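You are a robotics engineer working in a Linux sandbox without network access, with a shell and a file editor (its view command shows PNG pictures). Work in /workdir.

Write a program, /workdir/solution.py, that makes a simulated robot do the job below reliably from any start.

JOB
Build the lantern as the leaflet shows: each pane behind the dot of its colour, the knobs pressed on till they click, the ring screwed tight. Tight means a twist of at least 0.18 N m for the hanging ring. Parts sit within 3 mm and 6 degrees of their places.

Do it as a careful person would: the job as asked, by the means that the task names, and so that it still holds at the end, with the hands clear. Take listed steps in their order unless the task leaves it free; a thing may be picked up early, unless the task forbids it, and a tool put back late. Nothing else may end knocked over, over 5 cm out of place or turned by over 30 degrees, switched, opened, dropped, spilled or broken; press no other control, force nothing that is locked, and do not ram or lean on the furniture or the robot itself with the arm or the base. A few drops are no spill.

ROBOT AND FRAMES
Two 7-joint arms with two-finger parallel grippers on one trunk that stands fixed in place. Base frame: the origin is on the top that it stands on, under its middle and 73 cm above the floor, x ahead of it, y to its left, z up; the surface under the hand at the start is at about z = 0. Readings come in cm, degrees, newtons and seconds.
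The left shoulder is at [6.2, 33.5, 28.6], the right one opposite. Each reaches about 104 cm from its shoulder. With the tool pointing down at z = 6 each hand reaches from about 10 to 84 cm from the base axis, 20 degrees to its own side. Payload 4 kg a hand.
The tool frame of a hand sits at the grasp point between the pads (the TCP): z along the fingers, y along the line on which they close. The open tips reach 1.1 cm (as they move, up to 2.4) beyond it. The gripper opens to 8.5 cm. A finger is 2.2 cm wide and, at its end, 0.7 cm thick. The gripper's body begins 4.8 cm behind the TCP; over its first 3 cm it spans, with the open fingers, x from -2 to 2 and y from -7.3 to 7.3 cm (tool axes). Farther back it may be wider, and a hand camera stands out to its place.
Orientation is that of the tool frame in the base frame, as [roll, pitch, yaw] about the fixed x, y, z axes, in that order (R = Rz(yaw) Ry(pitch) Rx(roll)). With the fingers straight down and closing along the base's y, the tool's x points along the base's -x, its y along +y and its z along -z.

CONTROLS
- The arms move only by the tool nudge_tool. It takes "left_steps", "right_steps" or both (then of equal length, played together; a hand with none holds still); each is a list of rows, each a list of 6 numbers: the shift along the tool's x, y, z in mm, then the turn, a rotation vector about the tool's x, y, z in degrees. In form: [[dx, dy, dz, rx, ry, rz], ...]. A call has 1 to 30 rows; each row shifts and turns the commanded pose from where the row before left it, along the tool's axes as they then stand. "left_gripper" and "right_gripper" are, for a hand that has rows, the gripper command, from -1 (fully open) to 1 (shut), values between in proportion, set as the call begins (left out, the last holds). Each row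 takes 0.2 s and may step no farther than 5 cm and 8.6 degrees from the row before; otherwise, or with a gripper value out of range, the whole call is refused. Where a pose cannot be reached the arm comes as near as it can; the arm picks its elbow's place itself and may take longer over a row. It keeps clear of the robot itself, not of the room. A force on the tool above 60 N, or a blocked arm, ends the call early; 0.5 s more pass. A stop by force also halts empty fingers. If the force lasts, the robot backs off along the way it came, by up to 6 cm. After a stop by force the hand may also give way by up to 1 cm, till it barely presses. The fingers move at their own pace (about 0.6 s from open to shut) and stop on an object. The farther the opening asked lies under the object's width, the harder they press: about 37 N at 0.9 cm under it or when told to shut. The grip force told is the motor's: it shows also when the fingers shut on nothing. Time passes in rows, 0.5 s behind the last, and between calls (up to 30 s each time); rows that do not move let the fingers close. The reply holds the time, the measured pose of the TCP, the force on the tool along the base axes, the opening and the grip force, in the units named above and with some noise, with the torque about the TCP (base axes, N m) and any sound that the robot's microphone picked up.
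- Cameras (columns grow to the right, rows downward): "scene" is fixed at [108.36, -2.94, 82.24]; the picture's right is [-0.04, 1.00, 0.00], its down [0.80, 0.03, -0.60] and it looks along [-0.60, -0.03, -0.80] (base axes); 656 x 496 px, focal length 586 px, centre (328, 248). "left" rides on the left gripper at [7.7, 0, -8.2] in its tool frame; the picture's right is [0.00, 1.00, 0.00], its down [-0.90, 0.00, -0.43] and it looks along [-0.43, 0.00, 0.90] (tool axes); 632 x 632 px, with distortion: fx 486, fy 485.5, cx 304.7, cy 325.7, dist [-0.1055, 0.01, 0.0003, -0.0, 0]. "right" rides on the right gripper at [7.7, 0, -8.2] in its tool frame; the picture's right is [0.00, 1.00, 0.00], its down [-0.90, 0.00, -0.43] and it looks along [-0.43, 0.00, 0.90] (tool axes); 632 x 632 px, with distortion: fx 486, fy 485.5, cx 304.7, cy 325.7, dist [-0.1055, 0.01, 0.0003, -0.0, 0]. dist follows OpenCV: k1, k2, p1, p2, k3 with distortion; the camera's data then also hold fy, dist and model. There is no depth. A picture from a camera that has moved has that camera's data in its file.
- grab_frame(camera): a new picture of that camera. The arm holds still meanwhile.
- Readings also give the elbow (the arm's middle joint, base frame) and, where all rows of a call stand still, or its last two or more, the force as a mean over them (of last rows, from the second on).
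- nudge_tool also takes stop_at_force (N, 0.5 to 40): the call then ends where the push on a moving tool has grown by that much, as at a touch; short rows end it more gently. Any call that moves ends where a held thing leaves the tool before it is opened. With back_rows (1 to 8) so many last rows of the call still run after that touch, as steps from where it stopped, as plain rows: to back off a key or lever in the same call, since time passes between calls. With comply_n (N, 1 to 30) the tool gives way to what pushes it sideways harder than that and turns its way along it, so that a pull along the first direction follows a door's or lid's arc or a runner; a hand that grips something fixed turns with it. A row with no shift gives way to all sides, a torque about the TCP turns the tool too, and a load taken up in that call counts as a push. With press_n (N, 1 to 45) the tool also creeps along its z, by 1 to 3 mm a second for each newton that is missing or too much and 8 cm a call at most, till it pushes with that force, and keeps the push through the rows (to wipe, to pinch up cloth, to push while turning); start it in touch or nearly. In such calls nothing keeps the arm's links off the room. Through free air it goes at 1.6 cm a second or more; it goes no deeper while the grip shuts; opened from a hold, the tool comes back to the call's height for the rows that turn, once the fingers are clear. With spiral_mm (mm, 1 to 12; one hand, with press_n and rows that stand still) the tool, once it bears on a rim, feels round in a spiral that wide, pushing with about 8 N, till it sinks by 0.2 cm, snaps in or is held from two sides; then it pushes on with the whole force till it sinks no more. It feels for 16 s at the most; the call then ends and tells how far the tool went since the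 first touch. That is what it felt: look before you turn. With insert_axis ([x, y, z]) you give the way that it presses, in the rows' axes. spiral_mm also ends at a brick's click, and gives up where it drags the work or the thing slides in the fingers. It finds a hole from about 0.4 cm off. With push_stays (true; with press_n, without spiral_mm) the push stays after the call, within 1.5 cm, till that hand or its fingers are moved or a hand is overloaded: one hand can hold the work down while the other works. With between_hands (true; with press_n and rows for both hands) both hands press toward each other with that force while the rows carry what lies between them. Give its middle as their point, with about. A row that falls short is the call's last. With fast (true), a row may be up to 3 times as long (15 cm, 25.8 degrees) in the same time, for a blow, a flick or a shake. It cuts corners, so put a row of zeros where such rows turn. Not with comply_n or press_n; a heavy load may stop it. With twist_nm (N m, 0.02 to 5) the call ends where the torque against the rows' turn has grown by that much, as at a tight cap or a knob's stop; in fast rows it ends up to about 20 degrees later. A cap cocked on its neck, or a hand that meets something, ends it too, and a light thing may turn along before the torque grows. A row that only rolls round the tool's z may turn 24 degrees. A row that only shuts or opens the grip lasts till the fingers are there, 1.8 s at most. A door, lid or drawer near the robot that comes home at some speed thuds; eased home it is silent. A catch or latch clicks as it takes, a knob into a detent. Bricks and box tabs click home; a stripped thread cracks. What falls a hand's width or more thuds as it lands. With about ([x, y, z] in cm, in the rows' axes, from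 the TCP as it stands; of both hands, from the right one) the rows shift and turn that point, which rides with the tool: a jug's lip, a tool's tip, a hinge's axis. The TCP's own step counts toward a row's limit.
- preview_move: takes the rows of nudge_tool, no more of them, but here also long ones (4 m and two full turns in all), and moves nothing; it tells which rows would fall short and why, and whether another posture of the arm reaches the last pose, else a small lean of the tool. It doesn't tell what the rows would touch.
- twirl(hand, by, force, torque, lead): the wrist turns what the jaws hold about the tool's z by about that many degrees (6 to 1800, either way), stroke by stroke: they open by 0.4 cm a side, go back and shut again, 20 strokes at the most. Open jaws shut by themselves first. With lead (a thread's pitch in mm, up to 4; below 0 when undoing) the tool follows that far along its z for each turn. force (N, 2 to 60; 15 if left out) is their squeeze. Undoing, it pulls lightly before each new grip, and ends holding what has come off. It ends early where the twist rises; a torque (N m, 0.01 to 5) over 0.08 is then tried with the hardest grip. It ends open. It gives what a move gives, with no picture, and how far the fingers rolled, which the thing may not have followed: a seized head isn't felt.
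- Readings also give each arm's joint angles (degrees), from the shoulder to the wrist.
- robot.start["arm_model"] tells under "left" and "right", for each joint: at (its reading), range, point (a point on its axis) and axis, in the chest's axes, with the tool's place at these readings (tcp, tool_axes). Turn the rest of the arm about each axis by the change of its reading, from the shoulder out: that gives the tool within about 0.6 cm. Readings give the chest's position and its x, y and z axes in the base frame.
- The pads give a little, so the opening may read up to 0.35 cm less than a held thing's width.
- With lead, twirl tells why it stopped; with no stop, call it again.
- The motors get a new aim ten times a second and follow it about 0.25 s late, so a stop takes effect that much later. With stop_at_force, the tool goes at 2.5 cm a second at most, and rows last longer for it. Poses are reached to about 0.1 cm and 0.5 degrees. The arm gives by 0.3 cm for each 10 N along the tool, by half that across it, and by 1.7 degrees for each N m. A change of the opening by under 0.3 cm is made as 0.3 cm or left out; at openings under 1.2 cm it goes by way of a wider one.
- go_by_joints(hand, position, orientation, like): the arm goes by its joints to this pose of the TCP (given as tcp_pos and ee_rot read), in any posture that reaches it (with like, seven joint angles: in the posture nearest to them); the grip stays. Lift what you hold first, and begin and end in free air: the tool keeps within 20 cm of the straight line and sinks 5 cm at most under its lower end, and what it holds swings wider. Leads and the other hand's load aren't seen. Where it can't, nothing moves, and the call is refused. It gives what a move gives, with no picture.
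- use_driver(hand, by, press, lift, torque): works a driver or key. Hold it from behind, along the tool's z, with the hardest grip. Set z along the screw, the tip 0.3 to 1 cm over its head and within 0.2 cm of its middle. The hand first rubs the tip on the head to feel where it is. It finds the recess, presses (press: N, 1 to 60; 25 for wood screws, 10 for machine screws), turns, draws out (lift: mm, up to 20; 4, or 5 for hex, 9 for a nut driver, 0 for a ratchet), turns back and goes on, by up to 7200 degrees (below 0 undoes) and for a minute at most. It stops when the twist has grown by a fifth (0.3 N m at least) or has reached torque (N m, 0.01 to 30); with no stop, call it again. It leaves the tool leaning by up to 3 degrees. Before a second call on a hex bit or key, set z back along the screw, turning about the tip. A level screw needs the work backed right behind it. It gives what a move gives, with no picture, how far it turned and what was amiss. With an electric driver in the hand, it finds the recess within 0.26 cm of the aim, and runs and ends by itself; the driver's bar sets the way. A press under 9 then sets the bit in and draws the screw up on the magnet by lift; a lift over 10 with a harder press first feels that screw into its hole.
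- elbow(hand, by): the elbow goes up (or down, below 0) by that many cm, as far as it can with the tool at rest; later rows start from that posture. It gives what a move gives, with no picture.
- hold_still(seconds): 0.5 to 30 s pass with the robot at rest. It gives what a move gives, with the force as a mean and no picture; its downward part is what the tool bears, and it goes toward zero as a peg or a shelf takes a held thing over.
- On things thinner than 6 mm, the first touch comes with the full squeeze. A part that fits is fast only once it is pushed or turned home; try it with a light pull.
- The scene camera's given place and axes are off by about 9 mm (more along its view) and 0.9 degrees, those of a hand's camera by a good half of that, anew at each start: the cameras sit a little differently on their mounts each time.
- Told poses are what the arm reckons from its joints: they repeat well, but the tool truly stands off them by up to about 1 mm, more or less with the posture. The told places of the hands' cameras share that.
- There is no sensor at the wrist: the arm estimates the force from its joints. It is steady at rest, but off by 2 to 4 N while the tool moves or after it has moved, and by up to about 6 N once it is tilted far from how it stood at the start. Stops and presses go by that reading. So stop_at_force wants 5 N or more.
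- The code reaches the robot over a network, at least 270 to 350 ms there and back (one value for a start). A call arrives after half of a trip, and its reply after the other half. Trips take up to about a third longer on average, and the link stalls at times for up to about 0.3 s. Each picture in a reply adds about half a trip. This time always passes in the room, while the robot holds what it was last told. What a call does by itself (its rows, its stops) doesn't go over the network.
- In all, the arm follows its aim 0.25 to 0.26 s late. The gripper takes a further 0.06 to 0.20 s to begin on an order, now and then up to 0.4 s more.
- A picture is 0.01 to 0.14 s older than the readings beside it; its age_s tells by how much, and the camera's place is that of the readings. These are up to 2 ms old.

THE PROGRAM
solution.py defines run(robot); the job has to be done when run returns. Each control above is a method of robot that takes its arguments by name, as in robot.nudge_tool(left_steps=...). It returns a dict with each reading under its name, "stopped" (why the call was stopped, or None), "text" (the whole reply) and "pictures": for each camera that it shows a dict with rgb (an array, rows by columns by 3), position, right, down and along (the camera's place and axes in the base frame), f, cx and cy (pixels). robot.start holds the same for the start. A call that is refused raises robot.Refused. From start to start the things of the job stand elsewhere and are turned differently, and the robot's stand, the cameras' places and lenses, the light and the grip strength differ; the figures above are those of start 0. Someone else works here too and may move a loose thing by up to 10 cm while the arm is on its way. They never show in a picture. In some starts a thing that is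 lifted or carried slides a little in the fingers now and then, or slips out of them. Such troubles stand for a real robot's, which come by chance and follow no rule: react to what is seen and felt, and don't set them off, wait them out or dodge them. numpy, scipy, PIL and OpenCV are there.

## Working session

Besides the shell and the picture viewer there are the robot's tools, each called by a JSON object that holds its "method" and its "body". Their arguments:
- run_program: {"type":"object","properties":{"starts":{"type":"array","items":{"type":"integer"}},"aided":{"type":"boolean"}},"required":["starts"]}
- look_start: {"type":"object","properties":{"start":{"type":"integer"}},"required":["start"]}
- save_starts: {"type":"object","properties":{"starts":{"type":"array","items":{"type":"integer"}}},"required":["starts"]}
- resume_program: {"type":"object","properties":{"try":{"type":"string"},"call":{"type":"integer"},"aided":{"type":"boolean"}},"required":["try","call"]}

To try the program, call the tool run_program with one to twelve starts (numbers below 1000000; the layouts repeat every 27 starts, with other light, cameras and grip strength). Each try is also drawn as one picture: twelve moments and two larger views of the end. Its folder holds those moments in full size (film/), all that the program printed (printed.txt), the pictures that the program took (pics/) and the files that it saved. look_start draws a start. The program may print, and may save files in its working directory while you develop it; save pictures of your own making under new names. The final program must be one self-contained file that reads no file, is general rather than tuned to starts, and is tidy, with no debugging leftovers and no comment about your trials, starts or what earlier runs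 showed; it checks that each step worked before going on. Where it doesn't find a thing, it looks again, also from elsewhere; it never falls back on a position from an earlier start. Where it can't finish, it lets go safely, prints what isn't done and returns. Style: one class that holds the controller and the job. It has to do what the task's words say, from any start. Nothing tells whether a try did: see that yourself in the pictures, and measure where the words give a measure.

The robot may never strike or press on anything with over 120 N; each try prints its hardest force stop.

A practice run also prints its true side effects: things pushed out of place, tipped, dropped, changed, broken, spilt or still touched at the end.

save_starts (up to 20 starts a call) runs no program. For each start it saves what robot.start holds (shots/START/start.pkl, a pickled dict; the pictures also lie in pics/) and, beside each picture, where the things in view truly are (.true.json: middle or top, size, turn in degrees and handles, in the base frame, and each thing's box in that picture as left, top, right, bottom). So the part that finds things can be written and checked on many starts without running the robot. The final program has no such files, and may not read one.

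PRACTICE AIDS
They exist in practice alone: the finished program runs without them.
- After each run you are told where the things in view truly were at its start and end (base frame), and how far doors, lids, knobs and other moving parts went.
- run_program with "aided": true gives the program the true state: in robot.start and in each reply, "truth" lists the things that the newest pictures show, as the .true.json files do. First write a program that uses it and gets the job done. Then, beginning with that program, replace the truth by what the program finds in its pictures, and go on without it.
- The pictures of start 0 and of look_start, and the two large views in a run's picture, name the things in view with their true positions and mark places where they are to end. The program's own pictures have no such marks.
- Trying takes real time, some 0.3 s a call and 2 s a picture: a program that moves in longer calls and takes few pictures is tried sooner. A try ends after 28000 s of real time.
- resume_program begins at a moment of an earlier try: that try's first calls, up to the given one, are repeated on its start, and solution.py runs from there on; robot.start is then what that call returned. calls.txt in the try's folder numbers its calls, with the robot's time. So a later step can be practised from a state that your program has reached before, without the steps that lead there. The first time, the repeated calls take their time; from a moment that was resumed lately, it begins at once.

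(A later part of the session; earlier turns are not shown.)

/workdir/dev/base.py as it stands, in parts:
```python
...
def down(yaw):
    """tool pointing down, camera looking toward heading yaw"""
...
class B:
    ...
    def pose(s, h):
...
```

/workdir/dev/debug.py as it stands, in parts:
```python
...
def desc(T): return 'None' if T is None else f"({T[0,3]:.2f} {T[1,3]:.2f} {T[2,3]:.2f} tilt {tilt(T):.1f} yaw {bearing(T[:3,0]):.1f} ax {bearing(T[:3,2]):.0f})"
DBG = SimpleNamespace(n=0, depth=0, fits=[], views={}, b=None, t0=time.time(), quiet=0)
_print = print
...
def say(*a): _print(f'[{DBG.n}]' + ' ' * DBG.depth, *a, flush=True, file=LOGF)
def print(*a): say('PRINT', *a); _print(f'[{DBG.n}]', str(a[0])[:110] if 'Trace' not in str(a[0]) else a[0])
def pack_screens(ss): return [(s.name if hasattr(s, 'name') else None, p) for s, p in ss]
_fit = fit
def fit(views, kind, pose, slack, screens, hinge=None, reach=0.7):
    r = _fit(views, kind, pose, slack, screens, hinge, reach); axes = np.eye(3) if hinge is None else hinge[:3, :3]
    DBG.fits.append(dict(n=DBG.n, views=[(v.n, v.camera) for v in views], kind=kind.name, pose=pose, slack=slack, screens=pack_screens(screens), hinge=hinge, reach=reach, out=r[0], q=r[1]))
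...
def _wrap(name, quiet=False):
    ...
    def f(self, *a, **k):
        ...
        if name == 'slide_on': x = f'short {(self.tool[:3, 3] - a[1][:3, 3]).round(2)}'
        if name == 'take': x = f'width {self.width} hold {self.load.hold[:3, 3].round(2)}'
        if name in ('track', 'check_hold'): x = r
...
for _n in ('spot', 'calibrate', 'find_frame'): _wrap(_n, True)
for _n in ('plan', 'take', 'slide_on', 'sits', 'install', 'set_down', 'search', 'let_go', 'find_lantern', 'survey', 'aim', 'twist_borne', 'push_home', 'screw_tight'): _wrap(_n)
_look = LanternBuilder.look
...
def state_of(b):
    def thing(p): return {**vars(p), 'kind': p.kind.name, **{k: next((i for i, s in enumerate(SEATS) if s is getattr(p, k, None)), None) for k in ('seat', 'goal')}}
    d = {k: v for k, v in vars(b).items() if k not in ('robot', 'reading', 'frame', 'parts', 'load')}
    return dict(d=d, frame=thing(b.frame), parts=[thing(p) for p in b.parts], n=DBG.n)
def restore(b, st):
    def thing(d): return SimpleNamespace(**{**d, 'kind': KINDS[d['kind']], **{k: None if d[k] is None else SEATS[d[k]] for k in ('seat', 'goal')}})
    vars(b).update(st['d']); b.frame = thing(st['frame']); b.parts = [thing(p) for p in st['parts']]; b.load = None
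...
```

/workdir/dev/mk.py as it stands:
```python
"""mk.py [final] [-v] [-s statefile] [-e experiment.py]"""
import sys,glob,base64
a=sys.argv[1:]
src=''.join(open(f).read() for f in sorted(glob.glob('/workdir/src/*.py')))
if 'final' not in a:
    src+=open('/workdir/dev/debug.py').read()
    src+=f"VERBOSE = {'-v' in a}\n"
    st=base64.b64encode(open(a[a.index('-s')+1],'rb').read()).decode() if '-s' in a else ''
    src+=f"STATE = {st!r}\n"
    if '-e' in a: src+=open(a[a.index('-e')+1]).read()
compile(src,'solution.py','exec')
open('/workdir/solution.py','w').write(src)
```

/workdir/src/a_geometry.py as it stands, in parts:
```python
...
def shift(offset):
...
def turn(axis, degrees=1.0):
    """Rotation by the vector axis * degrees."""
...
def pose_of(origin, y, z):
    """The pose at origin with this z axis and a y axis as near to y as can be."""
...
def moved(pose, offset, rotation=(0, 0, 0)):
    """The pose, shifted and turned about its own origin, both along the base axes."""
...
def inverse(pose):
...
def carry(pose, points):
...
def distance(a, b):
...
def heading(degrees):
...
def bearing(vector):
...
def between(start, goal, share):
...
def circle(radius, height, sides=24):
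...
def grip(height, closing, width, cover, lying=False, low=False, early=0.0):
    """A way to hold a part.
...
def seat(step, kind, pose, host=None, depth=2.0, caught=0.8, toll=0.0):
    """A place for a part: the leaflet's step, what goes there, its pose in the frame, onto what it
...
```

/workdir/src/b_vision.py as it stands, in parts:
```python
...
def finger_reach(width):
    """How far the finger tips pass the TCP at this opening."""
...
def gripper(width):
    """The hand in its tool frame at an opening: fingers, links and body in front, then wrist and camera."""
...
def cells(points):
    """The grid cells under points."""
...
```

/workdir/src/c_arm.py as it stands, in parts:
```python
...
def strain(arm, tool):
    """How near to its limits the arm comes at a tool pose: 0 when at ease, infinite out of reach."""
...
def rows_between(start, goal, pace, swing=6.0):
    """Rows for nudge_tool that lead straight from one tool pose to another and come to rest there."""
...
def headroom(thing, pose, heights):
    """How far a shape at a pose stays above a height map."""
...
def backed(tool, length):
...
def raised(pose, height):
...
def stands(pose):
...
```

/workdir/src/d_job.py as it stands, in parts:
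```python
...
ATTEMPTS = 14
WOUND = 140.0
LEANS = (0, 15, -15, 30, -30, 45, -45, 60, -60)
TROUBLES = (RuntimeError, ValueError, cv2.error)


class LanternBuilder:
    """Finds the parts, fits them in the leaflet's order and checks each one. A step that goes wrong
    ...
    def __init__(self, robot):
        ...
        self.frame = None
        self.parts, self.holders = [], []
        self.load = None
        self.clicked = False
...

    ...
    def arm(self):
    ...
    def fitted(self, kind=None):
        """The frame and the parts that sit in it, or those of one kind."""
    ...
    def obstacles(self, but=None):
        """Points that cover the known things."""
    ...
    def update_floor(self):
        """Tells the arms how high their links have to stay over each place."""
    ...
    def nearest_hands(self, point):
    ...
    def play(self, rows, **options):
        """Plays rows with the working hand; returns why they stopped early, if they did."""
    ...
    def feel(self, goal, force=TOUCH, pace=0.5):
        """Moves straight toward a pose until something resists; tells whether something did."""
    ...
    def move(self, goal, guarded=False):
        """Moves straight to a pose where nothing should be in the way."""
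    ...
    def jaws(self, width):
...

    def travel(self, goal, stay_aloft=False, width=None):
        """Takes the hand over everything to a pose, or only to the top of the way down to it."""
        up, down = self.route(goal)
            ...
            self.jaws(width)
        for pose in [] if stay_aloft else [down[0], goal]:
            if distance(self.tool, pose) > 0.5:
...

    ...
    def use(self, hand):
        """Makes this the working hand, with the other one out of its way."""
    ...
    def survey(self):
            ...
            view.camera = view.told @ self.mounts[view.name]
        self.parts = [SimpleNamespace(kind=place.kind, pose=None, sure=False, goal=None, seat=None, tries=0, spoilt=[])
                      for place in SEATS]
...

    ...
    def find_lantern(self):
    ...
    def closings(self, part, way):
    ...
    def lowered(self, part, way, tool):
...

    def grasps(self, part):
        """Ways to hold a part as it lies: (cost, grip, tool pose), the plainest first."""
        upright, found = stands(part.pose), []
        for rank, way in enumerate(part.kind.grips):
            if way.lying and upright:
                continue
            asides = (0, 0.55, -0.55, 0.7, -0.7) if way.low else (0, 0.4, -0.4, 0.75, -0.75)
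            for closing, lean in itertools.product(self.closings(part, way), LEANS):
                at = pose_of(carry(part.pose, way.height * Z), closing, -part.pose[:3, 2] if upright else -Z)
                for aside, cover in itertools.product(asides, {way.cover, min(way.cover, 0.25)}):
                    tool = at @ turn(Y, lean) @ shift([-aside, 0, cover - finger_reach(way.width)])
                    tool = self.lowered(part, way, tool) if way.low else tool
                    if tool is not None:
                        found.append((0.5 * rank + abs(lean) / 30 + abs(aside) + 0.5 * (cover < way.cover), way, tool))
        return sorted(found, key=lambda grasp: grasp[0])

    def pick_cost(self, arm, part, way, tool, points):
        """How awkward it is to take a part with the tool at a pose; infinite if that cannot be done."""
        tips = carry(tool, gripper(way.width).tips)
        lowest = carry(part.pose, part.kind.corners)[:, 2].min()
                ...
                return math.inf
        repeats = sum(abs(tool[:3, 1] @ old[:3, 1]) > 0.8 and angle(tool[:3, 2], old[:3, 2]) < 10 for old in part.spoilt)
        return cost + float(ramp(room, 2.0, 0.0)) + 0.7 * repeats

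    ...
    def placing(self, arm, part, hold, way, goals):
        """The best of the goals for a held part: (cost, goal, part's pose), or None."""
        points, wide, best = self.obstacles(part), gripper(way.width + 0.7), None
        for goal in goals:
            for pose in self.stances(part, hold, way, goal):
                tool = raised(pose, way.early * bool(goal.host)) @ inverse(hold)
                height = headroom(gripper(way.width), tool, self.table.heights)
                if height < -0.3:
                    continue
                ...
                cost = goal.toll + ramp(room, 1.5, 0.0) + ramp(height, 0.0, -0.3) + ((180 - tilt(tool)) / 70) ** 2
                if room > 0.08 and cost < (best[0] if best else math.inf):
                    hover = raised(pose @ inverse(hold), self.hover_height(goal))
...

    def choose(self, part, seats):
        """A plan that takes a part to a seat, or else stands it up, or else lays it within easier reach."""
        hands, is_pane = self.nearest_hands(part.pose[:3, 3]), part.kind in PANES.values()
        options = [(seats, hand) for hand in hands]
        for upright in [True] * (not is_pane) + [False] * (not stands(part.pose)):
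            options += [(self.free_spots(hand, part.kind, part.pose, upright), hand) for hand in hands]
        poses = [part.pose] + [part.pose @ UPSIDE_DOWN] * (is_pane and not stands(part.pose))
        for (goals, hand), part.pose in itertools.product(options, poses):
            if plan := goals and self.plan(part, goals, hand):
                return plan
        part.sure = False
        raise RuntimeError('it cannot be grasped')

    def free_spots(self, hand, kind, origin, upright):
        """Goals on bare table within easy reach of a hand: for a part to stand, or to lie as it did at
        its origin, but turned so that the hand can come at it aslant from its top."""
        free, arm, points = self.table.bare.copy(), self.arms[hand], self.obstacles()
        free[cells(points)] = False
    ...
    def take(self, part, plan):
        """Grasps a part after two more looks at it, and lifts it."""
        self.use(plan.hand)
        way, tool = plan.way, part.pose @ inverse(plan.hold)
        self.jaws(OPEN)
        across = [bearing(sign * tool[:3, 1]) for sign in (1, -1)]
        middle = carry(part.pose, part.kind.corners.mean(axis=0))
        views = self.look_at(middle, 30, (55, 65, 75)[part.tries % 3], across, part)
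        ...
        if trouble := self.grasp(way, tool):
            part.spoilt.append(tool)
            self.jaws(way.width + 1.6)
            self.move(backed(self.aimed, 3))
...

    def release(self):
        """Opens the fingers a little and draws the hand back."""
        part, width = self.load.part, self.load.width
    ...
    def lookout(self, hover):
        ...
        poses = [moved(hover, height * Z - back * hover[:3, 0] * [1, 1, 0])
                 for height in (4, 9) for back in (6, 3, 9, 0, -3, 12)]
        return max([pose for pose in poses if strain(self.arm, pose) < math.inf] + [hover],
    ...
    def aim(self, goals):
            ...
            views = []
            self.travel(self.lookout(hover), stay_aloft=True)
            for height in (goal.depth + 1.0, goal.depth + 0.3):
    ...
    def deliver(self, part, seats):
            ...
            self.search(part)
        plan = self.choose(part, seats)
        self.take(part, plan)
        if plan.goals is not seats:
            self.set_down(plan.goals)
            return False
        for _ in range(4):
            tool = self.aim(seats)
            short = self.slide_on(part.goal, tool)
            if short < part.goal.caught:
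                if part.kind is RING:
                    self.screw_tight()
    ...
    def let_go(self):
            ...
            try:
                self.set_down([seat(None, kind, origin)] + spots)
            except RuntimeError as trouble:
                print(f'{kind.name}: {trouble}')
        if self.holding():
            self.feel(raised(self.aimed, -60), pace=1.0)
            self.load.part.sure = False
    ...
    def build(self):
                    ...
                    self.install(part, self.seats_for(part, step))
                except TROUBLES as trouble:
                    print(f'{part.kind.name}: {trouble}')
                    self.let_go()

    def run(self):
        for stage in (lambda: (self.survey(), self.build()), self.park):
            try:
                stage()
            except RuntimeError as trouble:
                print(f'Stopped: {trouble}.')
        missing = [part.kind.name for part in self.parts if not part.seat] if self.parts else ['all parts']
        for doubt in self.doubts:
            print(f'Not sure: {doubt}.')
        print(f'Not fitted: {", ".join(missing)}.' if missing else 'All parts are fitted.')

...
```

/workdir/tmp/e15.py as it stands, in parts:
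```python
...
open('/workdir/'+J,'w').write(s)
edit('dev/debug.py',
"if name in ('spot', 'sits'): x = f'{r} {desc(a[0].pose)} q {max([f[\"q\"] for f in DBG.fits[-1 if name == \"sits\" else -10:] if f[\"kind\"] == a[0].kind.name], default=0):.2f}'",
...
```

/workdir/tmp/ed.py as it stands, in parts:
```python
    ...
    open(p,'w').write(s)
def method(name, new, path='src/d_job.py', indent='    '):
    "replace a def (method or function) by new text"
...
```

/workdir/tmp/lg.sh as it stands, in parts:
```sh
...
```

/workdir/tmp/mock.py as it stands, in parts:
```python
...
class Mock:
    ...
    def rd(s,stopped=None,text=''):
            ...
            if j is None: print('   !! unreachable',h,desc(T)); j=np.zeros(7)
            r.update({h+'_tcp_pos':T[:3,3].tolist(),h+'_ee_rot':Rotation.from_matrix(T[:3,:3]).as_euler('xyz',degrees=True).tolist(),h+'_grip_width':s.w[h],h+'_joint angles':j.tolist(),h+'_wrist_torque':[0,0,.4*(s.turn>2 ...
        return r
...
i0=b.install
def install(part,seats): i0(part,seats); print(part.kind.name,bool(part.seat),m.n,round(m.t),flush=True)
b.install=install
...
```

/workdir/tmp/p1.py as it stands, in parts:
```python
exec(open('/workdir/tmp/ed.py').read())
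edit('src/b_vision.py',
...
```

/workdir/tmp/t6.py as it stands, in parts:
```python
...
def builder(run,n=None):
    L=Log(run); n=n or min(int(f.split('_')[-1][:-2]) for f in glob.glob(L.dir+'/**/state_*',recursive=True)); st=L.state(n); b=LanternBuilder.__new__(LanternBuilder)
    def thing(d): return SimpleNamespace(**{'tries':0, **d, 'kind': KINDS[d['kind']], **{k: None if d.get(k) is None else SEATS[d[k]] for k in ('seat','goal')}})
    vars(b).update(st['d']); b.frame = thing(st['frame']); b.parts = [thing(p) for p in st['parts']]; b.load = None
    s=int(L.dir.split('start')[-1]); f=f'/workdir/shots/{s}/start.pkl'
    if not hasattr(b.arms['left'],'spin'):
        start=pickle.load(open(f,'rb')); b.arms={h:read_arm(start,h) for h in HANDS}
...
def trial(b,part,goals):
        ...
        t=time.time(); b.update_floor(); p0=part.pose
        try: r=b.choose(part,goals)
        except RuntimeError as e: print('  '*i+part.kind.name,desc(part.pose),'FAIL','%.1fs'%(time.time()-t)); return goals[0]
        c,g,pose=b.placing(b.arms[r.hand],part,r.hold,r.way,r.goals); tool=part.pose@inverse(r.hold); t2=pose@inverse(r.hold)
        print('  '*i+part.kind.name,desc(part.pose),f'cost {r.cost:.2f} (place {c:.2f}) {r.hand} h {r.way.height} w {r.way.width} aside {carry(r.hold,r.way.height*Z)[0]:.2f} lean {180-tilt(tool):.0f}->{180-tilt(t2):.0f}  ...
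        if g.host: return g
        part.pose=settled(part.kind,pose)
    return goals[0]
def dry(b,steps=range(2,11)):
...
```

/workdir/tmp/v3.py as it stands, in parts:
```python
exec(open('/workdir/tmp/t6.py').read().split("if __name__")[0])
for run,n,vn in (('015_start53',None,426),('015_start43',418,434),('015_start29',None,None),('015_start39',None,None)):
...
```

```bash
cd /workdir && cat > tmp/p2.py <<'EOF'
exec(open('/workdir/tmp/ed.py').read())
edit('src/d_job.py',
'''                 for height in (4, 9) for back in (6, 3, 9, 0, -3, 12)]''',
'''                 for height in (4, 9, 14) for back in (6, 3, 9, 0, -1.5, -3, 1.5)]''',
'''self.travel(self.lookout(hover), stay_aloft=True)''','''self.travel(self.lookout(hover))''',
'''    def travel(self, goal, stay_aloft=False, width=None):
        """Takes the hand over everything to a pose, or only to the top of the way down to it."""''',
'''    def travel(self, goal, width=None):
        """Takes the hand over everything to a pose; width is the opening with which it comes down."""''',
'''        for pose in [] if stay_aloft else [down[0], goal]:''','''        for pose in (down[0], goal):''',
'''        points, wide, best = self.obstacles(part), gripper(way.width + 0.7), None
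''','''        points, wide, best = self.obstacles(part), gripper(way.width + 0.7), None
        leeway = 0.12 if self.load else 0.0
''',
'''                if height < -0.3:''','''                if height < -0.3 - leeway:''',
'''                if room > 0.08 and''','''                if room > 0.08 - leeway and''',
'''            part.spoilt.append(tool)
''','''''',
'''        self.use(plan.hand)
        way, tool = plan.way, part.pose @ inverse(plan.hold)
''','''        way, tool = plan.way, part.pose @ inverse(plan.hold)
        part.tried.append(tool)
        self.use(plan.hand)
''',
'''for old in part.spoilt)''','''for old in part.tried)''',
'''tries=0, spoilt=[])''','''tries=0, tried=[])''',
'''        plan = self.choose(part, seats)
        self.take(part, plan)
        if plan.goals is not seats:
            self.set_down(plan.goals)
            return False
''','''        plan = self.choose(part, seats)
        if not plan:
            self.shove(part)
            return False
        self.take(part, plan)
        if plan.goals is not seats:
            self.set_down(plan.goals)
            part.tried = []
            return False
''',
'''        self.parts = [SimpleNamespace(''','''        self.holders = []
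        self.parts = [SimpleNamespace(''',
'''            except RuntimeError as trouble:
                print(f'{kind.name}: {trouble}')
''','''            except TROUBLES as trouble:
                print(f'{kind.name}: {trouble}')
''',
'''    def release(self):
''','''    def shove(self, part):
        """Pushes a part that cannot be grasped where it lies a little way, with the shut finger tips."""
        part.sure, part.tried = False, []
        if part.kind.holder and stands(part.pose):
            raise RuntimeError('it cannot be grasped')
        for along in self.ways_out(part):
            if pushers := self.pushers(part, along):
                _, hand, tool = min(pushers, key=lambda pusher: pusher[0])
                self.use(hand)
                self.travel(backed(tool, 2.5), width=0)
                if self.feel(tool, pace=0.25):
                    self.move(raised(self.aimed, 0.15))
                self.feel(moved(self.aimed, (SHOVE + 1.8) * along), 9)
                self.move(moved(self.aimed, 3 * Z - along))
                part.pose = moved(part.pose, SHOVE * along)
                return
        raise RuntimeError('it can neither be grasped nor pushed')

    def release(self):
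''',
'''    def free_spots(self, hand, kind, origin, upright):
''','''    def ways_out(self, part):
        """The directions in which a part is free to slide, first those that lead to open table in easy reach."""
        points, found = self.obstacles(part), []
        for along in map(heading, range(0, 360, 15)):
            path = [moved(part.pose, step * along) for step in np.linspace(0, SHOVE, 5)]
            rooms = [min(gap(part.kind, pose, points), headroom(part.kind, pose, self.table.heights)) for pose in path]
            corners = carry(path[-1], part.kind.corners)
            if min(rooms) > rooms[0] - 0.25 and self.table.top[cells(corners + 3 * along)].all():
                room = np.linalg.norm(points[:, None, :2] - corners[:, :2], axis=-1).min()
                reach = min(np.linalg.norm((corners.mean(axis=0) - arm.shoulder)[:2]) for arm in self.arms.values())
                found.append((0.2 * abs(reach - 50) - min(room, 7), along))
        return [along for _, along in sorted(found, key=lambda way: way[0])]

    def pushers(self, part, along):
        """The ways to set the shut fingers behind a part and push it: (cost, hand, tool pose)."""
        points, corners, found = self.obstacles(part), carry(part.pose, part.kind.corners), []
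        middle = corners.mean(axis=0)
        start = middle - (1.8 + np.max((middle - corners) @ along)) * along
        for hand, yaw, lean in itertools.product(HANDS, range(0, 360, 45), (0, 20, -20, 40, -40)):
            tool = backed(pose_of(start, heading(bearing(along) + yaw), -Z) @ turn(Y, lean), finger_reach(0))
            tool = raised(tool, corners[:, 2].min() + 0.12 - carry(tool, gripper(0).tips)[:, 2].min())
            path = [moved(tool, step * along) for step in np.linspace(0, SHOVE + 1.8, 4)]
            if min(gap(gripper(0), pose, points) for pose in path) > 0.3:
                cost = self.pick_cost(self.arms[hand], part, FINGER_TIP, tool, points) + strain(self.arms[hand], path[-1])
                found += [(cost + abs(lean) / 30 + 0.5 * bool(yaw % 180), hand, tool)] * (cost < math.inf)
        return found

    def free_spots(self, hand, kind, origin, upright):
''',
'''WOUND = 140.0
''','''WOUND = 140.0
SHOVE = 5.5
FINGER_TIP = grip(0.0, None, 0.0, 0.0, low=True)
''')
method('grasps','''
    def grasps(self, part):
        """Ways to hold a part as it lies: (cost, grip, tool pose), the plainest first."""
        upright, axis, found = stands(part.pose), part.pose[:3, 2], []
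        for rank, way in enumerate(part.kind.grips):
            if way.lying and upright:
                continue
            asides = (0, 0.55, -0.55, 0.7, -0.7) if way.low else (0, 0.4, -0.4, 0.75, -0.75)
            slants = (0, 25, -25) if way.closing is None and not upright else (0,)
            for closing, lean, slant in itertools.product(self.closings(part, way), LEANS, slants):
                at = moved(pose_of(carry(part.pose, way.height * Z), closing, -axis if upright else -Z), 0, slant * axis)
                oddness = 0.5 * rank + abs(lean) / (12 if part.kind is RING and way.low else 30) + abs(slant) / 12
                for aside, cover in itertools.product(asides, {way.cover, min(way.cover, 0.25)}):
                    tool = at @ turn(Y, lean) @ shift([-aside, 0, cover - finger_reach(way.width)])
                    tool = self.lowered(part, way, tool) if way.low else tool
                    if tool is not None:
                        found.append((oddness + abs(aside) + 0.5 * (cover < way.cover), way, tool))
        return sorted(found, key=lambda grasp: grasp[0])
''')
method('choose','''
    def choose(self, part, seats):
        """A plan that takes a part to a seat, or else stands it up, or else lays it within easier reach;
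        or None. A plan that has failed three times gives way to the next."""
        hands, is_pane = self.nearest_hands(part.pose[:3, 3]), part.kind in PANES.values()
        options = [(seats, hand) for hand in hands]
        for upright in [True] * (not is_pane) + [False] * (not stands(part.pose)):
            options += [(self.free_spots(hand, part.kind, part.pose, upright), hand) for hand in hands]
        poses = [part.pose] + [part.pose @ UPSIDE_DOWN] * (is_pane and not stands(part.pose))
        worn_out = len(part.tried) // 3
        for (goals, hand), part.pose in itertools.product(options, poses):
            if plan := goals and self.plan(part, goals, hand):
                if not worn_out:
                    return plan
                worn_out -= 1
        return None
''')
method('install','''
    def install(self, part, step):
        """One try at fitting a part; one that was last over its seat is looked for there."""
        self.update_floor()
        if not self.frame.sure:
            self.find_lantern()
        felt_home = not part.goal and self.deliver(part, self.seats_for(part, step))
        if part.goal:
            self.secure(part, felt_home)
''')
method('build','''
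    def attempt(self, subject, action, *arguments):
        """Carries out an action; tells whether it ran to its end, and prints why if it did not."""
        try:
            action(*arguments)
        except TROUBLES as trouble:
            print(f'{subject}: {trouble}')
            return False
        return True

    def build(self):
        """Fits the parts step by step, as far as that can be done."""
        for step in sorted({place.step for place in SEATS}):
            while waiting := [part for part in self.parts if not part.seat and self.seats_for(part, step)]:
                part = min(waiting, key=self.turn_of)
                part.tries += 1
                if part.tries > ATTEMPTS:
                    return
                if not self.attempt(part.kind.name, self.install, part, step):
                    self.attempt('letting go', self.let_go)
''')
method('run','''
    def run(self):
        if any(self.attempt('survey', self.survey) for _ in range(3)):
            self.build()
        self.attempt('standing back', self.park)
        missing = [part.kind.name for part in self.parts if not part.seat] if self.parts else ['all parts']
        for doubt in self.doubts:
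            print(f'Not sure: {doubt}.')
        print(f'Not fitted: {", ".join(missing)}.' if missing else 'All parts are fitted.')
''')
edit('src/d_job.py',
'''            try:
                self.set_down([seat(None, kind, origin)] + spots)
            except TROUBLES as trouble:
                print(f'{kind.name}: {trouble}')
''','''            self.attempt(kind.name, self.set_down, [seat(None, kind, origin)] + spots)
''')
edit('tmp/t6.py',"{'tries':0, **d,","{'tries':0, 'tried':[], **d,",
"""        try: r=b.choose(part,goals)
        except RuntimeError as e: print('  '*i+part.kind.name,desc(part.pose),'FAIL','%.1fs'%(time.time()-t)); return goals[0]
""","""        r=b.choose(part,goals)
        if not r:
            for along in b.ways_out(part):
                if ps:=b.pushers(part,along): break
            else: print('  '*i+part.kind.name,desc(part.pose),'FAIL','%.1fs'%(time.time()-t)); return goals[0]
            c,h,tool=min(ps,key=lambda p:p[0]); print('  '*i+part.kind.name,desc(part.pose),f'SHOVE {bearing(along):.0f} {h} cost {c:.2f}',desc(tool),'%.1fs'%(time.time()-t)); part.pose=moved(part.pose,SHOVE*along); continue
""")
edit('dev/debug.py',"'push_home', 'screw_tight')","'push_home', 'screw_tight', 'shove')",
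"def thing(d): return SimpleNamespace(**{**d, 'kind'","def thing(d): return SimpleNamespace(**{'tried': [], 'sure': True, **d, 'kind'",
"b.load = None\n","b.load = None\n    for a in b.arms.values(): a.columns = np.vstack([COLUMN + a.points[0] * [1, side, 0] for side in (1, -1)])\n")
EOF
python tmp/p2.py && cat > tmp/v4.py <<'EOF'
exec(open('/workdir/tmp/t6.py').read().split("if __name__")[0])
b=builder('015_start30',82); part=next(p for p in b.parts if p.kind is CANDLESTICK); print(desc(b.frame.pose))
p0=part.pose
trial(b,part,b.seats_for(part,2))
part.pose=p0; t=time.time()
for along in b.ways_out(part):
    ps=b.pushers(part,along); print(round(bearing(along)),len(ps),ps and desc(min(ps,key=lambda p:p[0])[2]),time.time()-t)
    if ps: break
b=builder('015_start37',531); part=next(p for p in b.parts if p.kind is HOOD); p0=part.pose; trial(b,part,b.seats_for(part,9))
part.pose=p0; t=time.time()
for along in b.ways_out(part):
    ps=b.pushers(part,along); print(round(bearing(along)),len(ps),ps and desc(min(ps,key=lambda p:p[0])[2]),time.time()-t)
    if ps: break
EOF
python tmp/v4.py
```

```text
[ 45.02 -10.37   0.  ] tilt 0.0 yaw 165.7 ax 0
candlestick [48.46  0.37  1.87] tilt 90.0 yaw -87.9 ax -178 cost 6.54 (place 2.18) left h 6.85 w 2.66 aside 0.00 lean 25->90 to stand  3.9s
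  candlestick [ 57.2 -19.6   0. ] tilt 0.0 yaw -47.5 ax 0 cost 0.44 (place 0.44) right h 6.85 w 2.66 aside 0.00 lean 0->0 to seat  0.4s
45 0 [] 0.6258690357208252
60 0 [] 0.9038214683532715
150 0 [] 1.1782090663909912
30 0 [] 1.455077886581421
75 0 [] 1.7321882247924805
135 0 [] 2.0168144702911377
120 0 [] 2.299821376800537
105 0 [] 2.582425355911255
165 0 [] 2.8539366722106934
90 0 [] 3.130253314971924
15 1 [38.76  0.2   2.63] tilt 140.0 yaw -75.0 ax -75 3.437274932861328
smoke hood [20.24 40.32  0.21] tilt 0.5 yaw 0.4 ax 135 SHOVE 30 left cost 2.10 [17.77 38.9   2.86] tilt 140.0 yaw 30.0 ax -150 4.6s
  smoke hood [25.   43.07  0.21] tilt 0.5 yaw 0.4 ax 135 cost 2.92 (place 0.31) left h 0.4 w 5.2 aside 0.75 lean 15->15 to seat  1.9s
30 1 [17.77 38.9   2.86] tilt 140.0 yaw 30.0 ax -150 0.545708417892456
```

```bash
cd /workdir && sed -i "s/def install(part,seats): i0(part,seats)/def install(part,step): i0(part,step)/" tmp/mock.py && (timeout 500 python tmp/mock.py 015_start43 | tr '\n' ';' | cut -c1-900; echo) & cd /workdir; ls shots | tr '\n' ' '; cat > tmp/v5.py <<'EOF'
exec(open('/workdir/tmp/t6.py').read().split("if __name__")[0])
N={'lantern crown':(CROWN,8,.85),'smoke hood':(HOOD,9,.6),'lantern roof':(ROOF,6,4.2),'lantern candle':(CANDLE,4,2.5),'drip pan':(PAN,3,.55),'hanging ring':(RING,10,2.1),'lantern candlestick':(CANDLESTICK,2,3.75)}
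for s in range(27):
    f=glob.glob(f'/workdir/shots/{s}/**/*scene*.true.json',recursive=True)
    if not f: print(s,'none'); continue
    T=json.load(open(f[0])); T=T['things'] if isinstance(T,dict) else T
    near=[(t['name'].split()[-1],t['middle']) for t in T if t['name'] in N and min(np.hypot(t['middle'][0]-6.2,abs(t['middle'][1])-33.5),99)<22]
    if near: print(s,near)
EOF
python tmp/v5.py; wait
```

```text
0 1 10 11 12 13 14 15 16 17 18 19 2 20 21 22 23 24 25 26 27 28 29 3 30 31 32 33 34 35 36 37 38 39 4 5 6 7 8 9 candlestick False 18 41;candlestick: test;candlestick True 58 131;drip pan True 76 170;candle True 94 209;red pane True 113 252;green pane True 131 292;blue pane: test;blue pane True 171 379;yellow pane True 189 418;red pane True 207 458;green pane True 225 498;blue pane True 244 540;yellow pane True 262 580;roof True 281 620;knob False 303 670;knob False 322 717;
Traceback (most recent call last):
  File "/workdir/tmp/v5.py", line 7, in <module>
    near=[(t['name'].split()[-1],t['middle']) for t in T if t['name'] in N and min(np.hypot(t['middle'][0]-6.2,abs(t['middle'][1])-33.5),99)<22]
                                                                                            ~^^^^^^^^^^
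KeyError: 'middle'
Traceback (most recent call last):
  File "/workdir/tmp/mock.py", line 44, in <module>
    b.run()
    ~~~~~^^
  File "core", line 1724, in run
  File "core", line 1719, in build
  File "core", line 1705, in attempt
  File "/workdir/tmp/mock.py", line 36, in install
    def install(part,step): i0(part,step); print(part.kind.name,bool(part.seat),m.n,round(m.t),flush=True)
                            ~~^^^^^^^^^^^
  File "core", line 1670, in install
  File "core", line 1619, in secure
  File "core", line 1541, in push_home
  File "core", line 1551, in press_straight
KeyError: 'right_ft_force'
```

```bash
cd /workdir && sed -i "s/h+'_wrist_torque':/h+'_ft_force':[-1,-2,20],h+'_wrist_torque':/" tmp/mock.py && (timeout 500 python tmp/mock.py 015_start43 | tr '\n' ';' | cut -c300-900; echo) & cd /workdir; sed -i "s/for t in T if t\['name'\] in N and/for t in T if t['name'] in N and 'middle' in t and/" tmp/v5.py; python - <<'EOF'
import json,glob
T=json.load(open(glob.glob('/workdir/shots/10/**/*scene*.true.json',recursive=True)[0])); print(str(T)[:400])
EOF
wait
```

```text
{'time_s': 0.0, 'things': [{'name': 'lantern frame', 'centre': [48.9, 6.5, 7.6], 'size': [18.8, 18.8, 15.2], 'yaw': 51.0, 'tilt': 0, 'foot_top_z': [0.0, 15.2], 'box': [316, 165, 410, 281]}, {'name': 'lantern candlestick', 'centre': [32.7, 11.5, 4.6], 'size': [3.8, 3.8, 7.5], 'yaw': -127.0, 'tilt': 0, 'foot_top_z': [0.8, 8.3], 'box': [367, 158, 386, 195]}, {'name': 'drip pan', 'centre': [39.6, 20.9
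ue 262 580;roof True 281 620;knob False 303 670;knob False 322 717;knob True 354 787;knob True 388 858;knob True 424 931;knob True 457 1000;crown True 478 1048;smoke hood True 498 1092;ring True 578 1318;All parts are fitted.;
```

```bash
cd /workdir && cat > tmp/v5.py <<'EOF'
exec(open('/workdir/tmp/t6.py').read().split("if __name__")[0])
N={'lantern crown':(CROWN,8),'smoke hood':(HOOD,9),'lantern roof':(ROOF,6),'lantern candle':(CANDLE,4),'drip pan':(PAN,3),'hanging ring':(RING,10),'lantern candlestick':(CANDLESTICK,2)}
for s in range(27):
    T=json.load(open(glob.glob(f'/workdir/shots/{s}/**/*scene*.true.json',recursive=True)[0]))['things']
    near=[t for t in T if t['name'] in N and np.hypot(t['centre'][0]-6.2,abs(t['centre'][1])-33.5)<19]
    if not near: continue
    b=builder('015_start37'); fr=next(t for t in T if t['name']=='lantern frame'); b.frame.pose=shift([*fr['centre'][:2],0])@turn(Z,fr['yaw'])
    for t in near:
        kind,step=N[t['name']]
        for p in b.parts:
            g=next((q for q in SEATS if q.kind is p.kind and all(o.seat is not q for o in b.parts if o is not p)),None)
            p.seat=p.goal=None; p.pose=None
        for p,g in zip(b.parts,SEATS):
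            if g.step<step: p.seat=p.goal=g; p.pose=b.place_of(g)
        part=next(p for p in b.parts if p.kind is kind); part.pose=shift([*t['centre'][:2],round(t['foot_top_z'][0],1)])@turn(Z,t['yaw'])
        b.table.heights[cells(carry(part.pose,circle(1,0)[:,None]*np.arange(0,8,.2)[:,None]))]=0
        print(s,t['tilt'],end=' '); trial(b,part,b.seats_for(part,step))
EOF
python tmp/v5.py 2>&1 | sed -E 's/tilt [0-9.]+ yaw [-0-9.]+ ax [-0-9]+//' | cut -c1-150
```

```text
0 0 smoke hood [24.5 31.1  0.8]  cost 3.42 (place 0.34) left h 0.4 w 5.2 aside 0.75 lean 15->15 to seat  1.2s
1 0 roof [15.3 19.8  0.8]  cost 1.48 (place 0.18) left h 5.2 w 3.1 aside 0.00 lean 30->30 to seat  1.3s
1 0 crown [18.3 38.5  0. ]  cost 3.46 (place 1.04) left h 0.65 w 4.24 aside 0.75 lean 30->30 to seat  2.5s
6 0 roof [16.7 20.1  0.8]  cost 1.44 (place 0.18) left h 5.2 w 3.1 aside 0.00 lean 30->30 to seat  1.5s
7 0 smoke hood [23.8 29.3  0.8]  cost 0.22 (place 0.22) right h 0.4 w 5.2 aside -0.00 lean 0->0 to seat  1.3s
9 0 crown [21.9 26.6  0.8]  cost 3.08 (place 1.04) left h 0.65 w 4.24 aside 0.75 lean 30->30 to seat  2.6s
10 0 roof [15.3 18.7  0.8]  cost 1.55 (place 0.05) left h 5.2 w 3.1 aside 0.00 lean 15->15 to seat  1.1s
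10 0 smoke hood [20.1 40.4  0. ]  SHOVE 30 left cost 2.10 [17.69 39.01  2.67] tilt 140.0 yaw 30.0 ax -150 4.6s
  smoke hood [24.86 43.15  0.  ]  cost 2.96 (place 0.34) left h 0.4 w 5.2 aside 0.75 lean 15->15 to seat  1.6s
11 0 crown [21.9 40.5  0. ]  cost 3.05 (place 1.04) left h 0.65 w 4.24 aside 0.75 lean 30->30 to seat  2.5s
13 0 roof [11.7 16.8  0.8]  cost 1.53 (place 0.05) left h 5.2 w 3.1 aside -0.00 lean 15->15 to seat  1.1s
13 0 smoke hood [21.4 29.1  0.8]  cost 0.22 (place 0.22) right h 0.4 w 5.2 aside 0.00 lean 0->0 to seat  1.2s
14 0 roof [13.4 17.6  0.8]  cost 1.55 (place 0.05) left h 5.2 w 3.1 aside 0.00 lean 15->15 to seat  1.1s
14 0 crown [20.6 38.7  0. ]  cost 3.21 (place 1.04) left h 0.65 w 4.24 aside 0.75 lean 30->30 to seat  2.4s
17 0 roof [17.2 21.3  0.8]  cost 1.48 (place 0.18) left h 5.2 w 3.1 aside -0.00 lean 30->30 to seat  1.3s
17 0 smoke hood [20.2 40.2  0. ]  SHOVE 30 left cost 2.11 [17.73 38.77  2.67] tilt 140.0 yaw 30.0 ax -150 4.5s
  smoke hood [24.96 42.95  0.  ]  cost 2.96 (place 0.34) left h 0.4 w 5.2 aside 0.75 lean 15->15 to seat  1.6s
18 0 roof [14.9 18.6  0.8]  cost 1.57 (place 0.05) left h 5.2 w 3.1 aside 0.00 lean 15->15 to seat  1.0s
18 14 smoke hood [23.2 37.   0. ]  cost 2.09 (place 0.34) right h 0.4 w 5.2 aside -0.75 lean 15->15 to seat  1.3s
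20 13 smoke hood [24.3 38.6  0. ]  cost 2.09 (place 0.34) right h 0.4 w 5.2 aside 0.75 lean 15->15 to seat  1.6s
21 0 roof [18.4 20.7  0.8]  cost 1.49 (place 0.05) left h 5.2 w 3.1 aside -0.00 lean 15->15 to seat  0.7s
22 0 roof [15.3 18.   0.8]  cost 1.46 (place 0.05) left h 5.2 w 3.1 aside -0.00 lean 15->15 to seat  0.7s
22 0 crown [23.  39.8  0. ]  cost 3.00 (place 1.04) left h 0.65 w 4.24 aside 0.75 lean 30->30 to seat  2.7s
24 0 crown [23.8 40.   0. ]  cost 2.94 (place 1.04) left h 0.65 w 4.24 aside 0.75 lean 30->30 to seat  2.8s
26 0 roof [14.4 16.8  0.8]  cost 1.38 (place 0.05) left h 5.2 w 3.1 aside 0.00 lean 15->15 to seat  0.7s
26 0 smoke hood [21.9 32.   0.8]  cost 0.22 (place 0.22) right h 0.4 w 5.2 aside -0.00 lean 0->0 to seat  1.2s
```

```bash
cd /workdir && cat > dev/x3.py <<'EOF'
def EXPERIMENT(b):
    DBG.n = 468
    part = min((p for p in b.parts if p.kind is KNOB), key=lambda p: np.linalg.norm(p.pose[:2, 3] - [67.85, -5.6]))
    part.pose = shift([54.43, -4.67, 14.22])
    part.goal = min(b.seats_for(part, 7), key=lambda g: distance(b.place_of(g), part.pose))
    b.aimed = b.tool; b.clicked = False
    b.push_home(part, (24, 34, 44)); print(f'clicked {b.clicked}')
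    part.seat = part.goal
    part = min((p for p in b.parts if p.kind is KNOB and not p.seat), key=b.turn_of)
    b.install(part, 7); print(f'clicked {b.clicked}')
EOF
python dev/mk.py -v -s runs/015_start28/state_437.z -e dev/x3.py
```

```text
(no output)
```

{"method": "resume_program", "body": {"try": "015_start28", "call": 468}}

```text
start 28: the program ran to its end; ended at 1419 s after 14 calls; force stops 0; side effects: none; picture: runs/018_start28/film.png
truly, at the start (base frame, cm): lantern frame middle [48.4, 0.8, 7.6], turned -178.0 degrees; lantern candlestick middle [32.5, 12.0, 4.6], turned -89.0 degrees; drip pan middle [39.6, 20.9, 1.4], turned 135.0 degrees; lantern candle middle [28.8, 15.5, 3.3], turned -133.0 degrees; red lantern pane middle [64.3, -18.2, 6.8], turned 139.0 degrees; yellow lantern pane middle [65.8, -27.1, 6.8], turned 139.0 degrees; green lantern pane middle [65.8, -11.8, 6.8], turned 139.0 degrees; blue lantern pane middle [71.9, -24.7, 6.8], turned 139.0 degrees; red lantern pane middle [56.7, -27.0, 6.8], turned 139.0 degrees; yellow lantern pane middle [73.4, -18.4, 6.8], turned 139.0 degrees; green lantern pane middle [58.2, -20.6, 6.8], turned 139.0 degrees; blue lantern pane middle [64.3, -33.5, 6.8], turned 139.0 degrees; lantern roof middle [15.3, 19.8, 5.0], turned 69.0 degrees; lantern crown middle [18.3, 38.5, 0.9], turned 92.0 degrees; smoke hood middle [32.6, 32.3, 1.4], turned 30.0 degrees; acorn knob middle [67.8, -5.6, 1.9], turned 139.0 degrees
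truly, at the end (base frame, cm): lantern frame middle [48.4, 0.8, 7.6], turned -178.0 degrees; red lantern pane middle [54.0, 3.5, 7.8], turned 115.0 degrees; green lantern pane middle [51.1, -4.7, 7.8], turned -155.0 degrees; yellow lantern pane middle [50.6, 6.6, 7.8], turned 160.0 degrees; blue lantern pane middle [54.3, -1.3, 7.8], turned -110.0 degrees; lantern roof middle [48.5, 0.8, 18.1], turned -178.0 degrees; lantern crown middle [18.3, 38.5, 0.9], turned 92.0 degrees; smoke hood middle [32.6, 32.3, 1.4], turned 30.0 degrees; acorn knob middle [54.4, -4.7, 15.3], turned -11.0 degrees; acorn knob middle [72.0, -9.2, 1.9], turned 139.0 degrees; acorn knob middle [42.5, 6.3, 15.3], turned 134.0 degrees; acorn knob middle [80.3, -16.4, 1.9], turned 139.0 degrees; hanging ring middle [25.3, 5.8, 3.0], turned 135.0 degrees; lantern pane board middle [67.9, -20.9, 1.5], turned 139.0 degrees; lantern leaflet middle [23.9, -19.1, 13.3], turned 141.0 degrees; lantern roof board middle [26.2, 20.5, 1.0], turned 135.0 degrees
[482] clicked True
[482] Traceback (most recent call last):
  File "solution.py", line 1821, in run
    EXPERIMENT(b) if EXPERIMENT else b.run()
    ~~~~~~~~~~^^^
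  File "solution.py", line 1839, in EXPERIMENT
    b.install(part, 7); print(f'clicked {b.clicked}')
    ~~~~~~~~~^^^^^^^^^
  File "solution.py", line 1774, in f
    if name == 'install': checkpoint(self, tag)
                          ~~~~~~~~~~^^^^^^^^^^^
  File "solution.py", line 1810, in checkpoint
    open(f'state_{DBG.n}.z', 'wb').write(zlib.compress(pickle.dumps(state_of(b))))
                                                       ~~~~~~~~~~~~^^^^^^^^^^^^^
AttributeError: Can't get local object 'run.<locals>.<lambda>'
```

```bash
cd /workdir; W=150 tmp/lg.sh 018 0 900 "press_n|snap|= |PRINT"
```

```text
[474] n {'press_n': 24 } t 1405.6 [54.61 -4.57 18.74] [179.6 0.2 149.9] F [-5.2 -3.0 23.6] T [0.0 0.14 0.01] w 0.0 
[475] n {'press_n': 24 } t 1407.3 [54.58 -4.58 18.74] [179.4 0.3 149.9] F [-4.1 -1.9 24.2] T [0.0 0.13 -0.04] w 0.0 
[476] n {'press_n': 24 } t 1409.1 [54.56 -4.57 18.73] [179.3 0.4 149.9] F [-2.6 -1.7 24.0] T [0.05 0.13 -0.01] w 0.0 
[477] n {'press_n': 24 } t 1410.8 [54.53 -4.57 18.72] [179.1 0.5 149.9] F [0.6 0.6 23.3] T [0.07 0.09 -0.02] w 0.0 
[478] n {'press_n': 24 } t 1412.4 [54.55 -4.54 18.72] [179.3 0.4 149.9] F [-1.8 -1.2 23.6] T [0.01 0.22 -0.02] w 0.0 
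[479] n {'press_n': 34 } t 1414.1 [54.56 -4.54 18.71] [179.1 0.5 149.9] F [-4.6 -2.9 34.1] T [-0.04 0.24 -0.04] w 0.0 
[480] n {'press_n': 34 } t 1415.8 [54.53 -4.55 18.71] [178.8 0.8 149.9] F [-2.1 -1.3 34.3] T [-0.02 0.04 -0.05] w 0.0 
[481] n {'press_n': 34 } t 1417.6 [54.43 -4.64 18.68] [178.8 0.8 149.9] F [-1.4 -0.7 33.5] T [0.0 0.13 0.0] w 0.0 
[481] TEXT heard: snap
[482] = push_home knob clicked True 
[482] PRINT clicked True
[482] PRINT Traceback (most recent call last):
```

```bash
cd /workdir && python - <<'EOF'
exec(open('/workdir/tmp/ed.py').read())
edit('dev/debug.py',"if k not in ('robot', 'reading', 'frame', 'parts', 'load')}","if k not in ('robot', 'reading', 'frame', 'parts', 'load', 'survey')}",
"def print(*a): say('PRINT', *a); _print(f'[{DBG.n}]', str(a[0])[:110] if 'Trace' not in str(a[0]) else a[0])",
"""def print(*a):
    say('PRINT', *a)
    if 'Trace' in str(a[0]): _print(f'[{DBG.n}]', a[0][-600:])
    elif not QUIET or str(a[0]).startswith(('Not', 'All', 'FAILED')): _print(f'[{DBG.n}]', str(a[0])[:80])
QUIET = False""",
"        if name == 'take':","        if name == 'set_down': x = ''\n        if name == 'take':")
EOF
cat > dev/x4.py <<'EOF'
QUIET = True
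_take = LanternBuilder.take
def take(self, part, plan):
    _take(self, part, plan)
    if any(part is p for p in DROPS):
        DROPS[:] = [p for p in DROPS if p is not part]
        goal = moved(self.aimed, [*RNG.uniform(-1.5, 1.5, 2), RNG.uniform(4, 10)])
        if strain(self.arm, goal) == math.inf: goal = raised(self.aimed, 4)
        self.move(between(self.aimed, goal, 0.5))
        self.play(rows_between(self.aimed, goal, 1.2), **{f'{self.hand}_gripper': float(1 - 2 * min(self.width + 0.7, 8.5) / OPEN)})
        self.aimed = self.tool
        self.jaws(0)
        raise RuntimeError(f'TEST DROP from {desc(self.tool @ self.load.hold)}')
LanternBuilder.take = take
def build(self):
    global DROPS, RNG
    RNG = np.random.default_rng(int(abs(self.frame.pose[0, 3] * 1000)))
    DROPS = [p for p in self.parts if RNG.random() < {'pane': 0.3, 'knob': 0.2, 'candlestick': 0.8, 'pan': 0.8, 'candle': 0.8}.get(p.kind.name.split()[-1], 0.5)]
    for step in range(2, 11):
        while waiting := [part for part in self.parts if not part.seat and self.seats_for(part, step) and part.tries < 8]:
            part = min(waiting, key=self.turn_of)
            if not self.fitted(self.seats_for(part, step)[0].host): break
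            part.tries += 1
            if not self.attempt(part.kind.name, self.install, part, step):
                self.attempt('letting go', self.let_go)
            if part.tries == 8 and not part.seat: print(f'FAILED {part.kind.name}')
LanternBuilder.build = build
EOF
python dev/mk.py -v -e dev/x4.py
```

```text
(no output)
```

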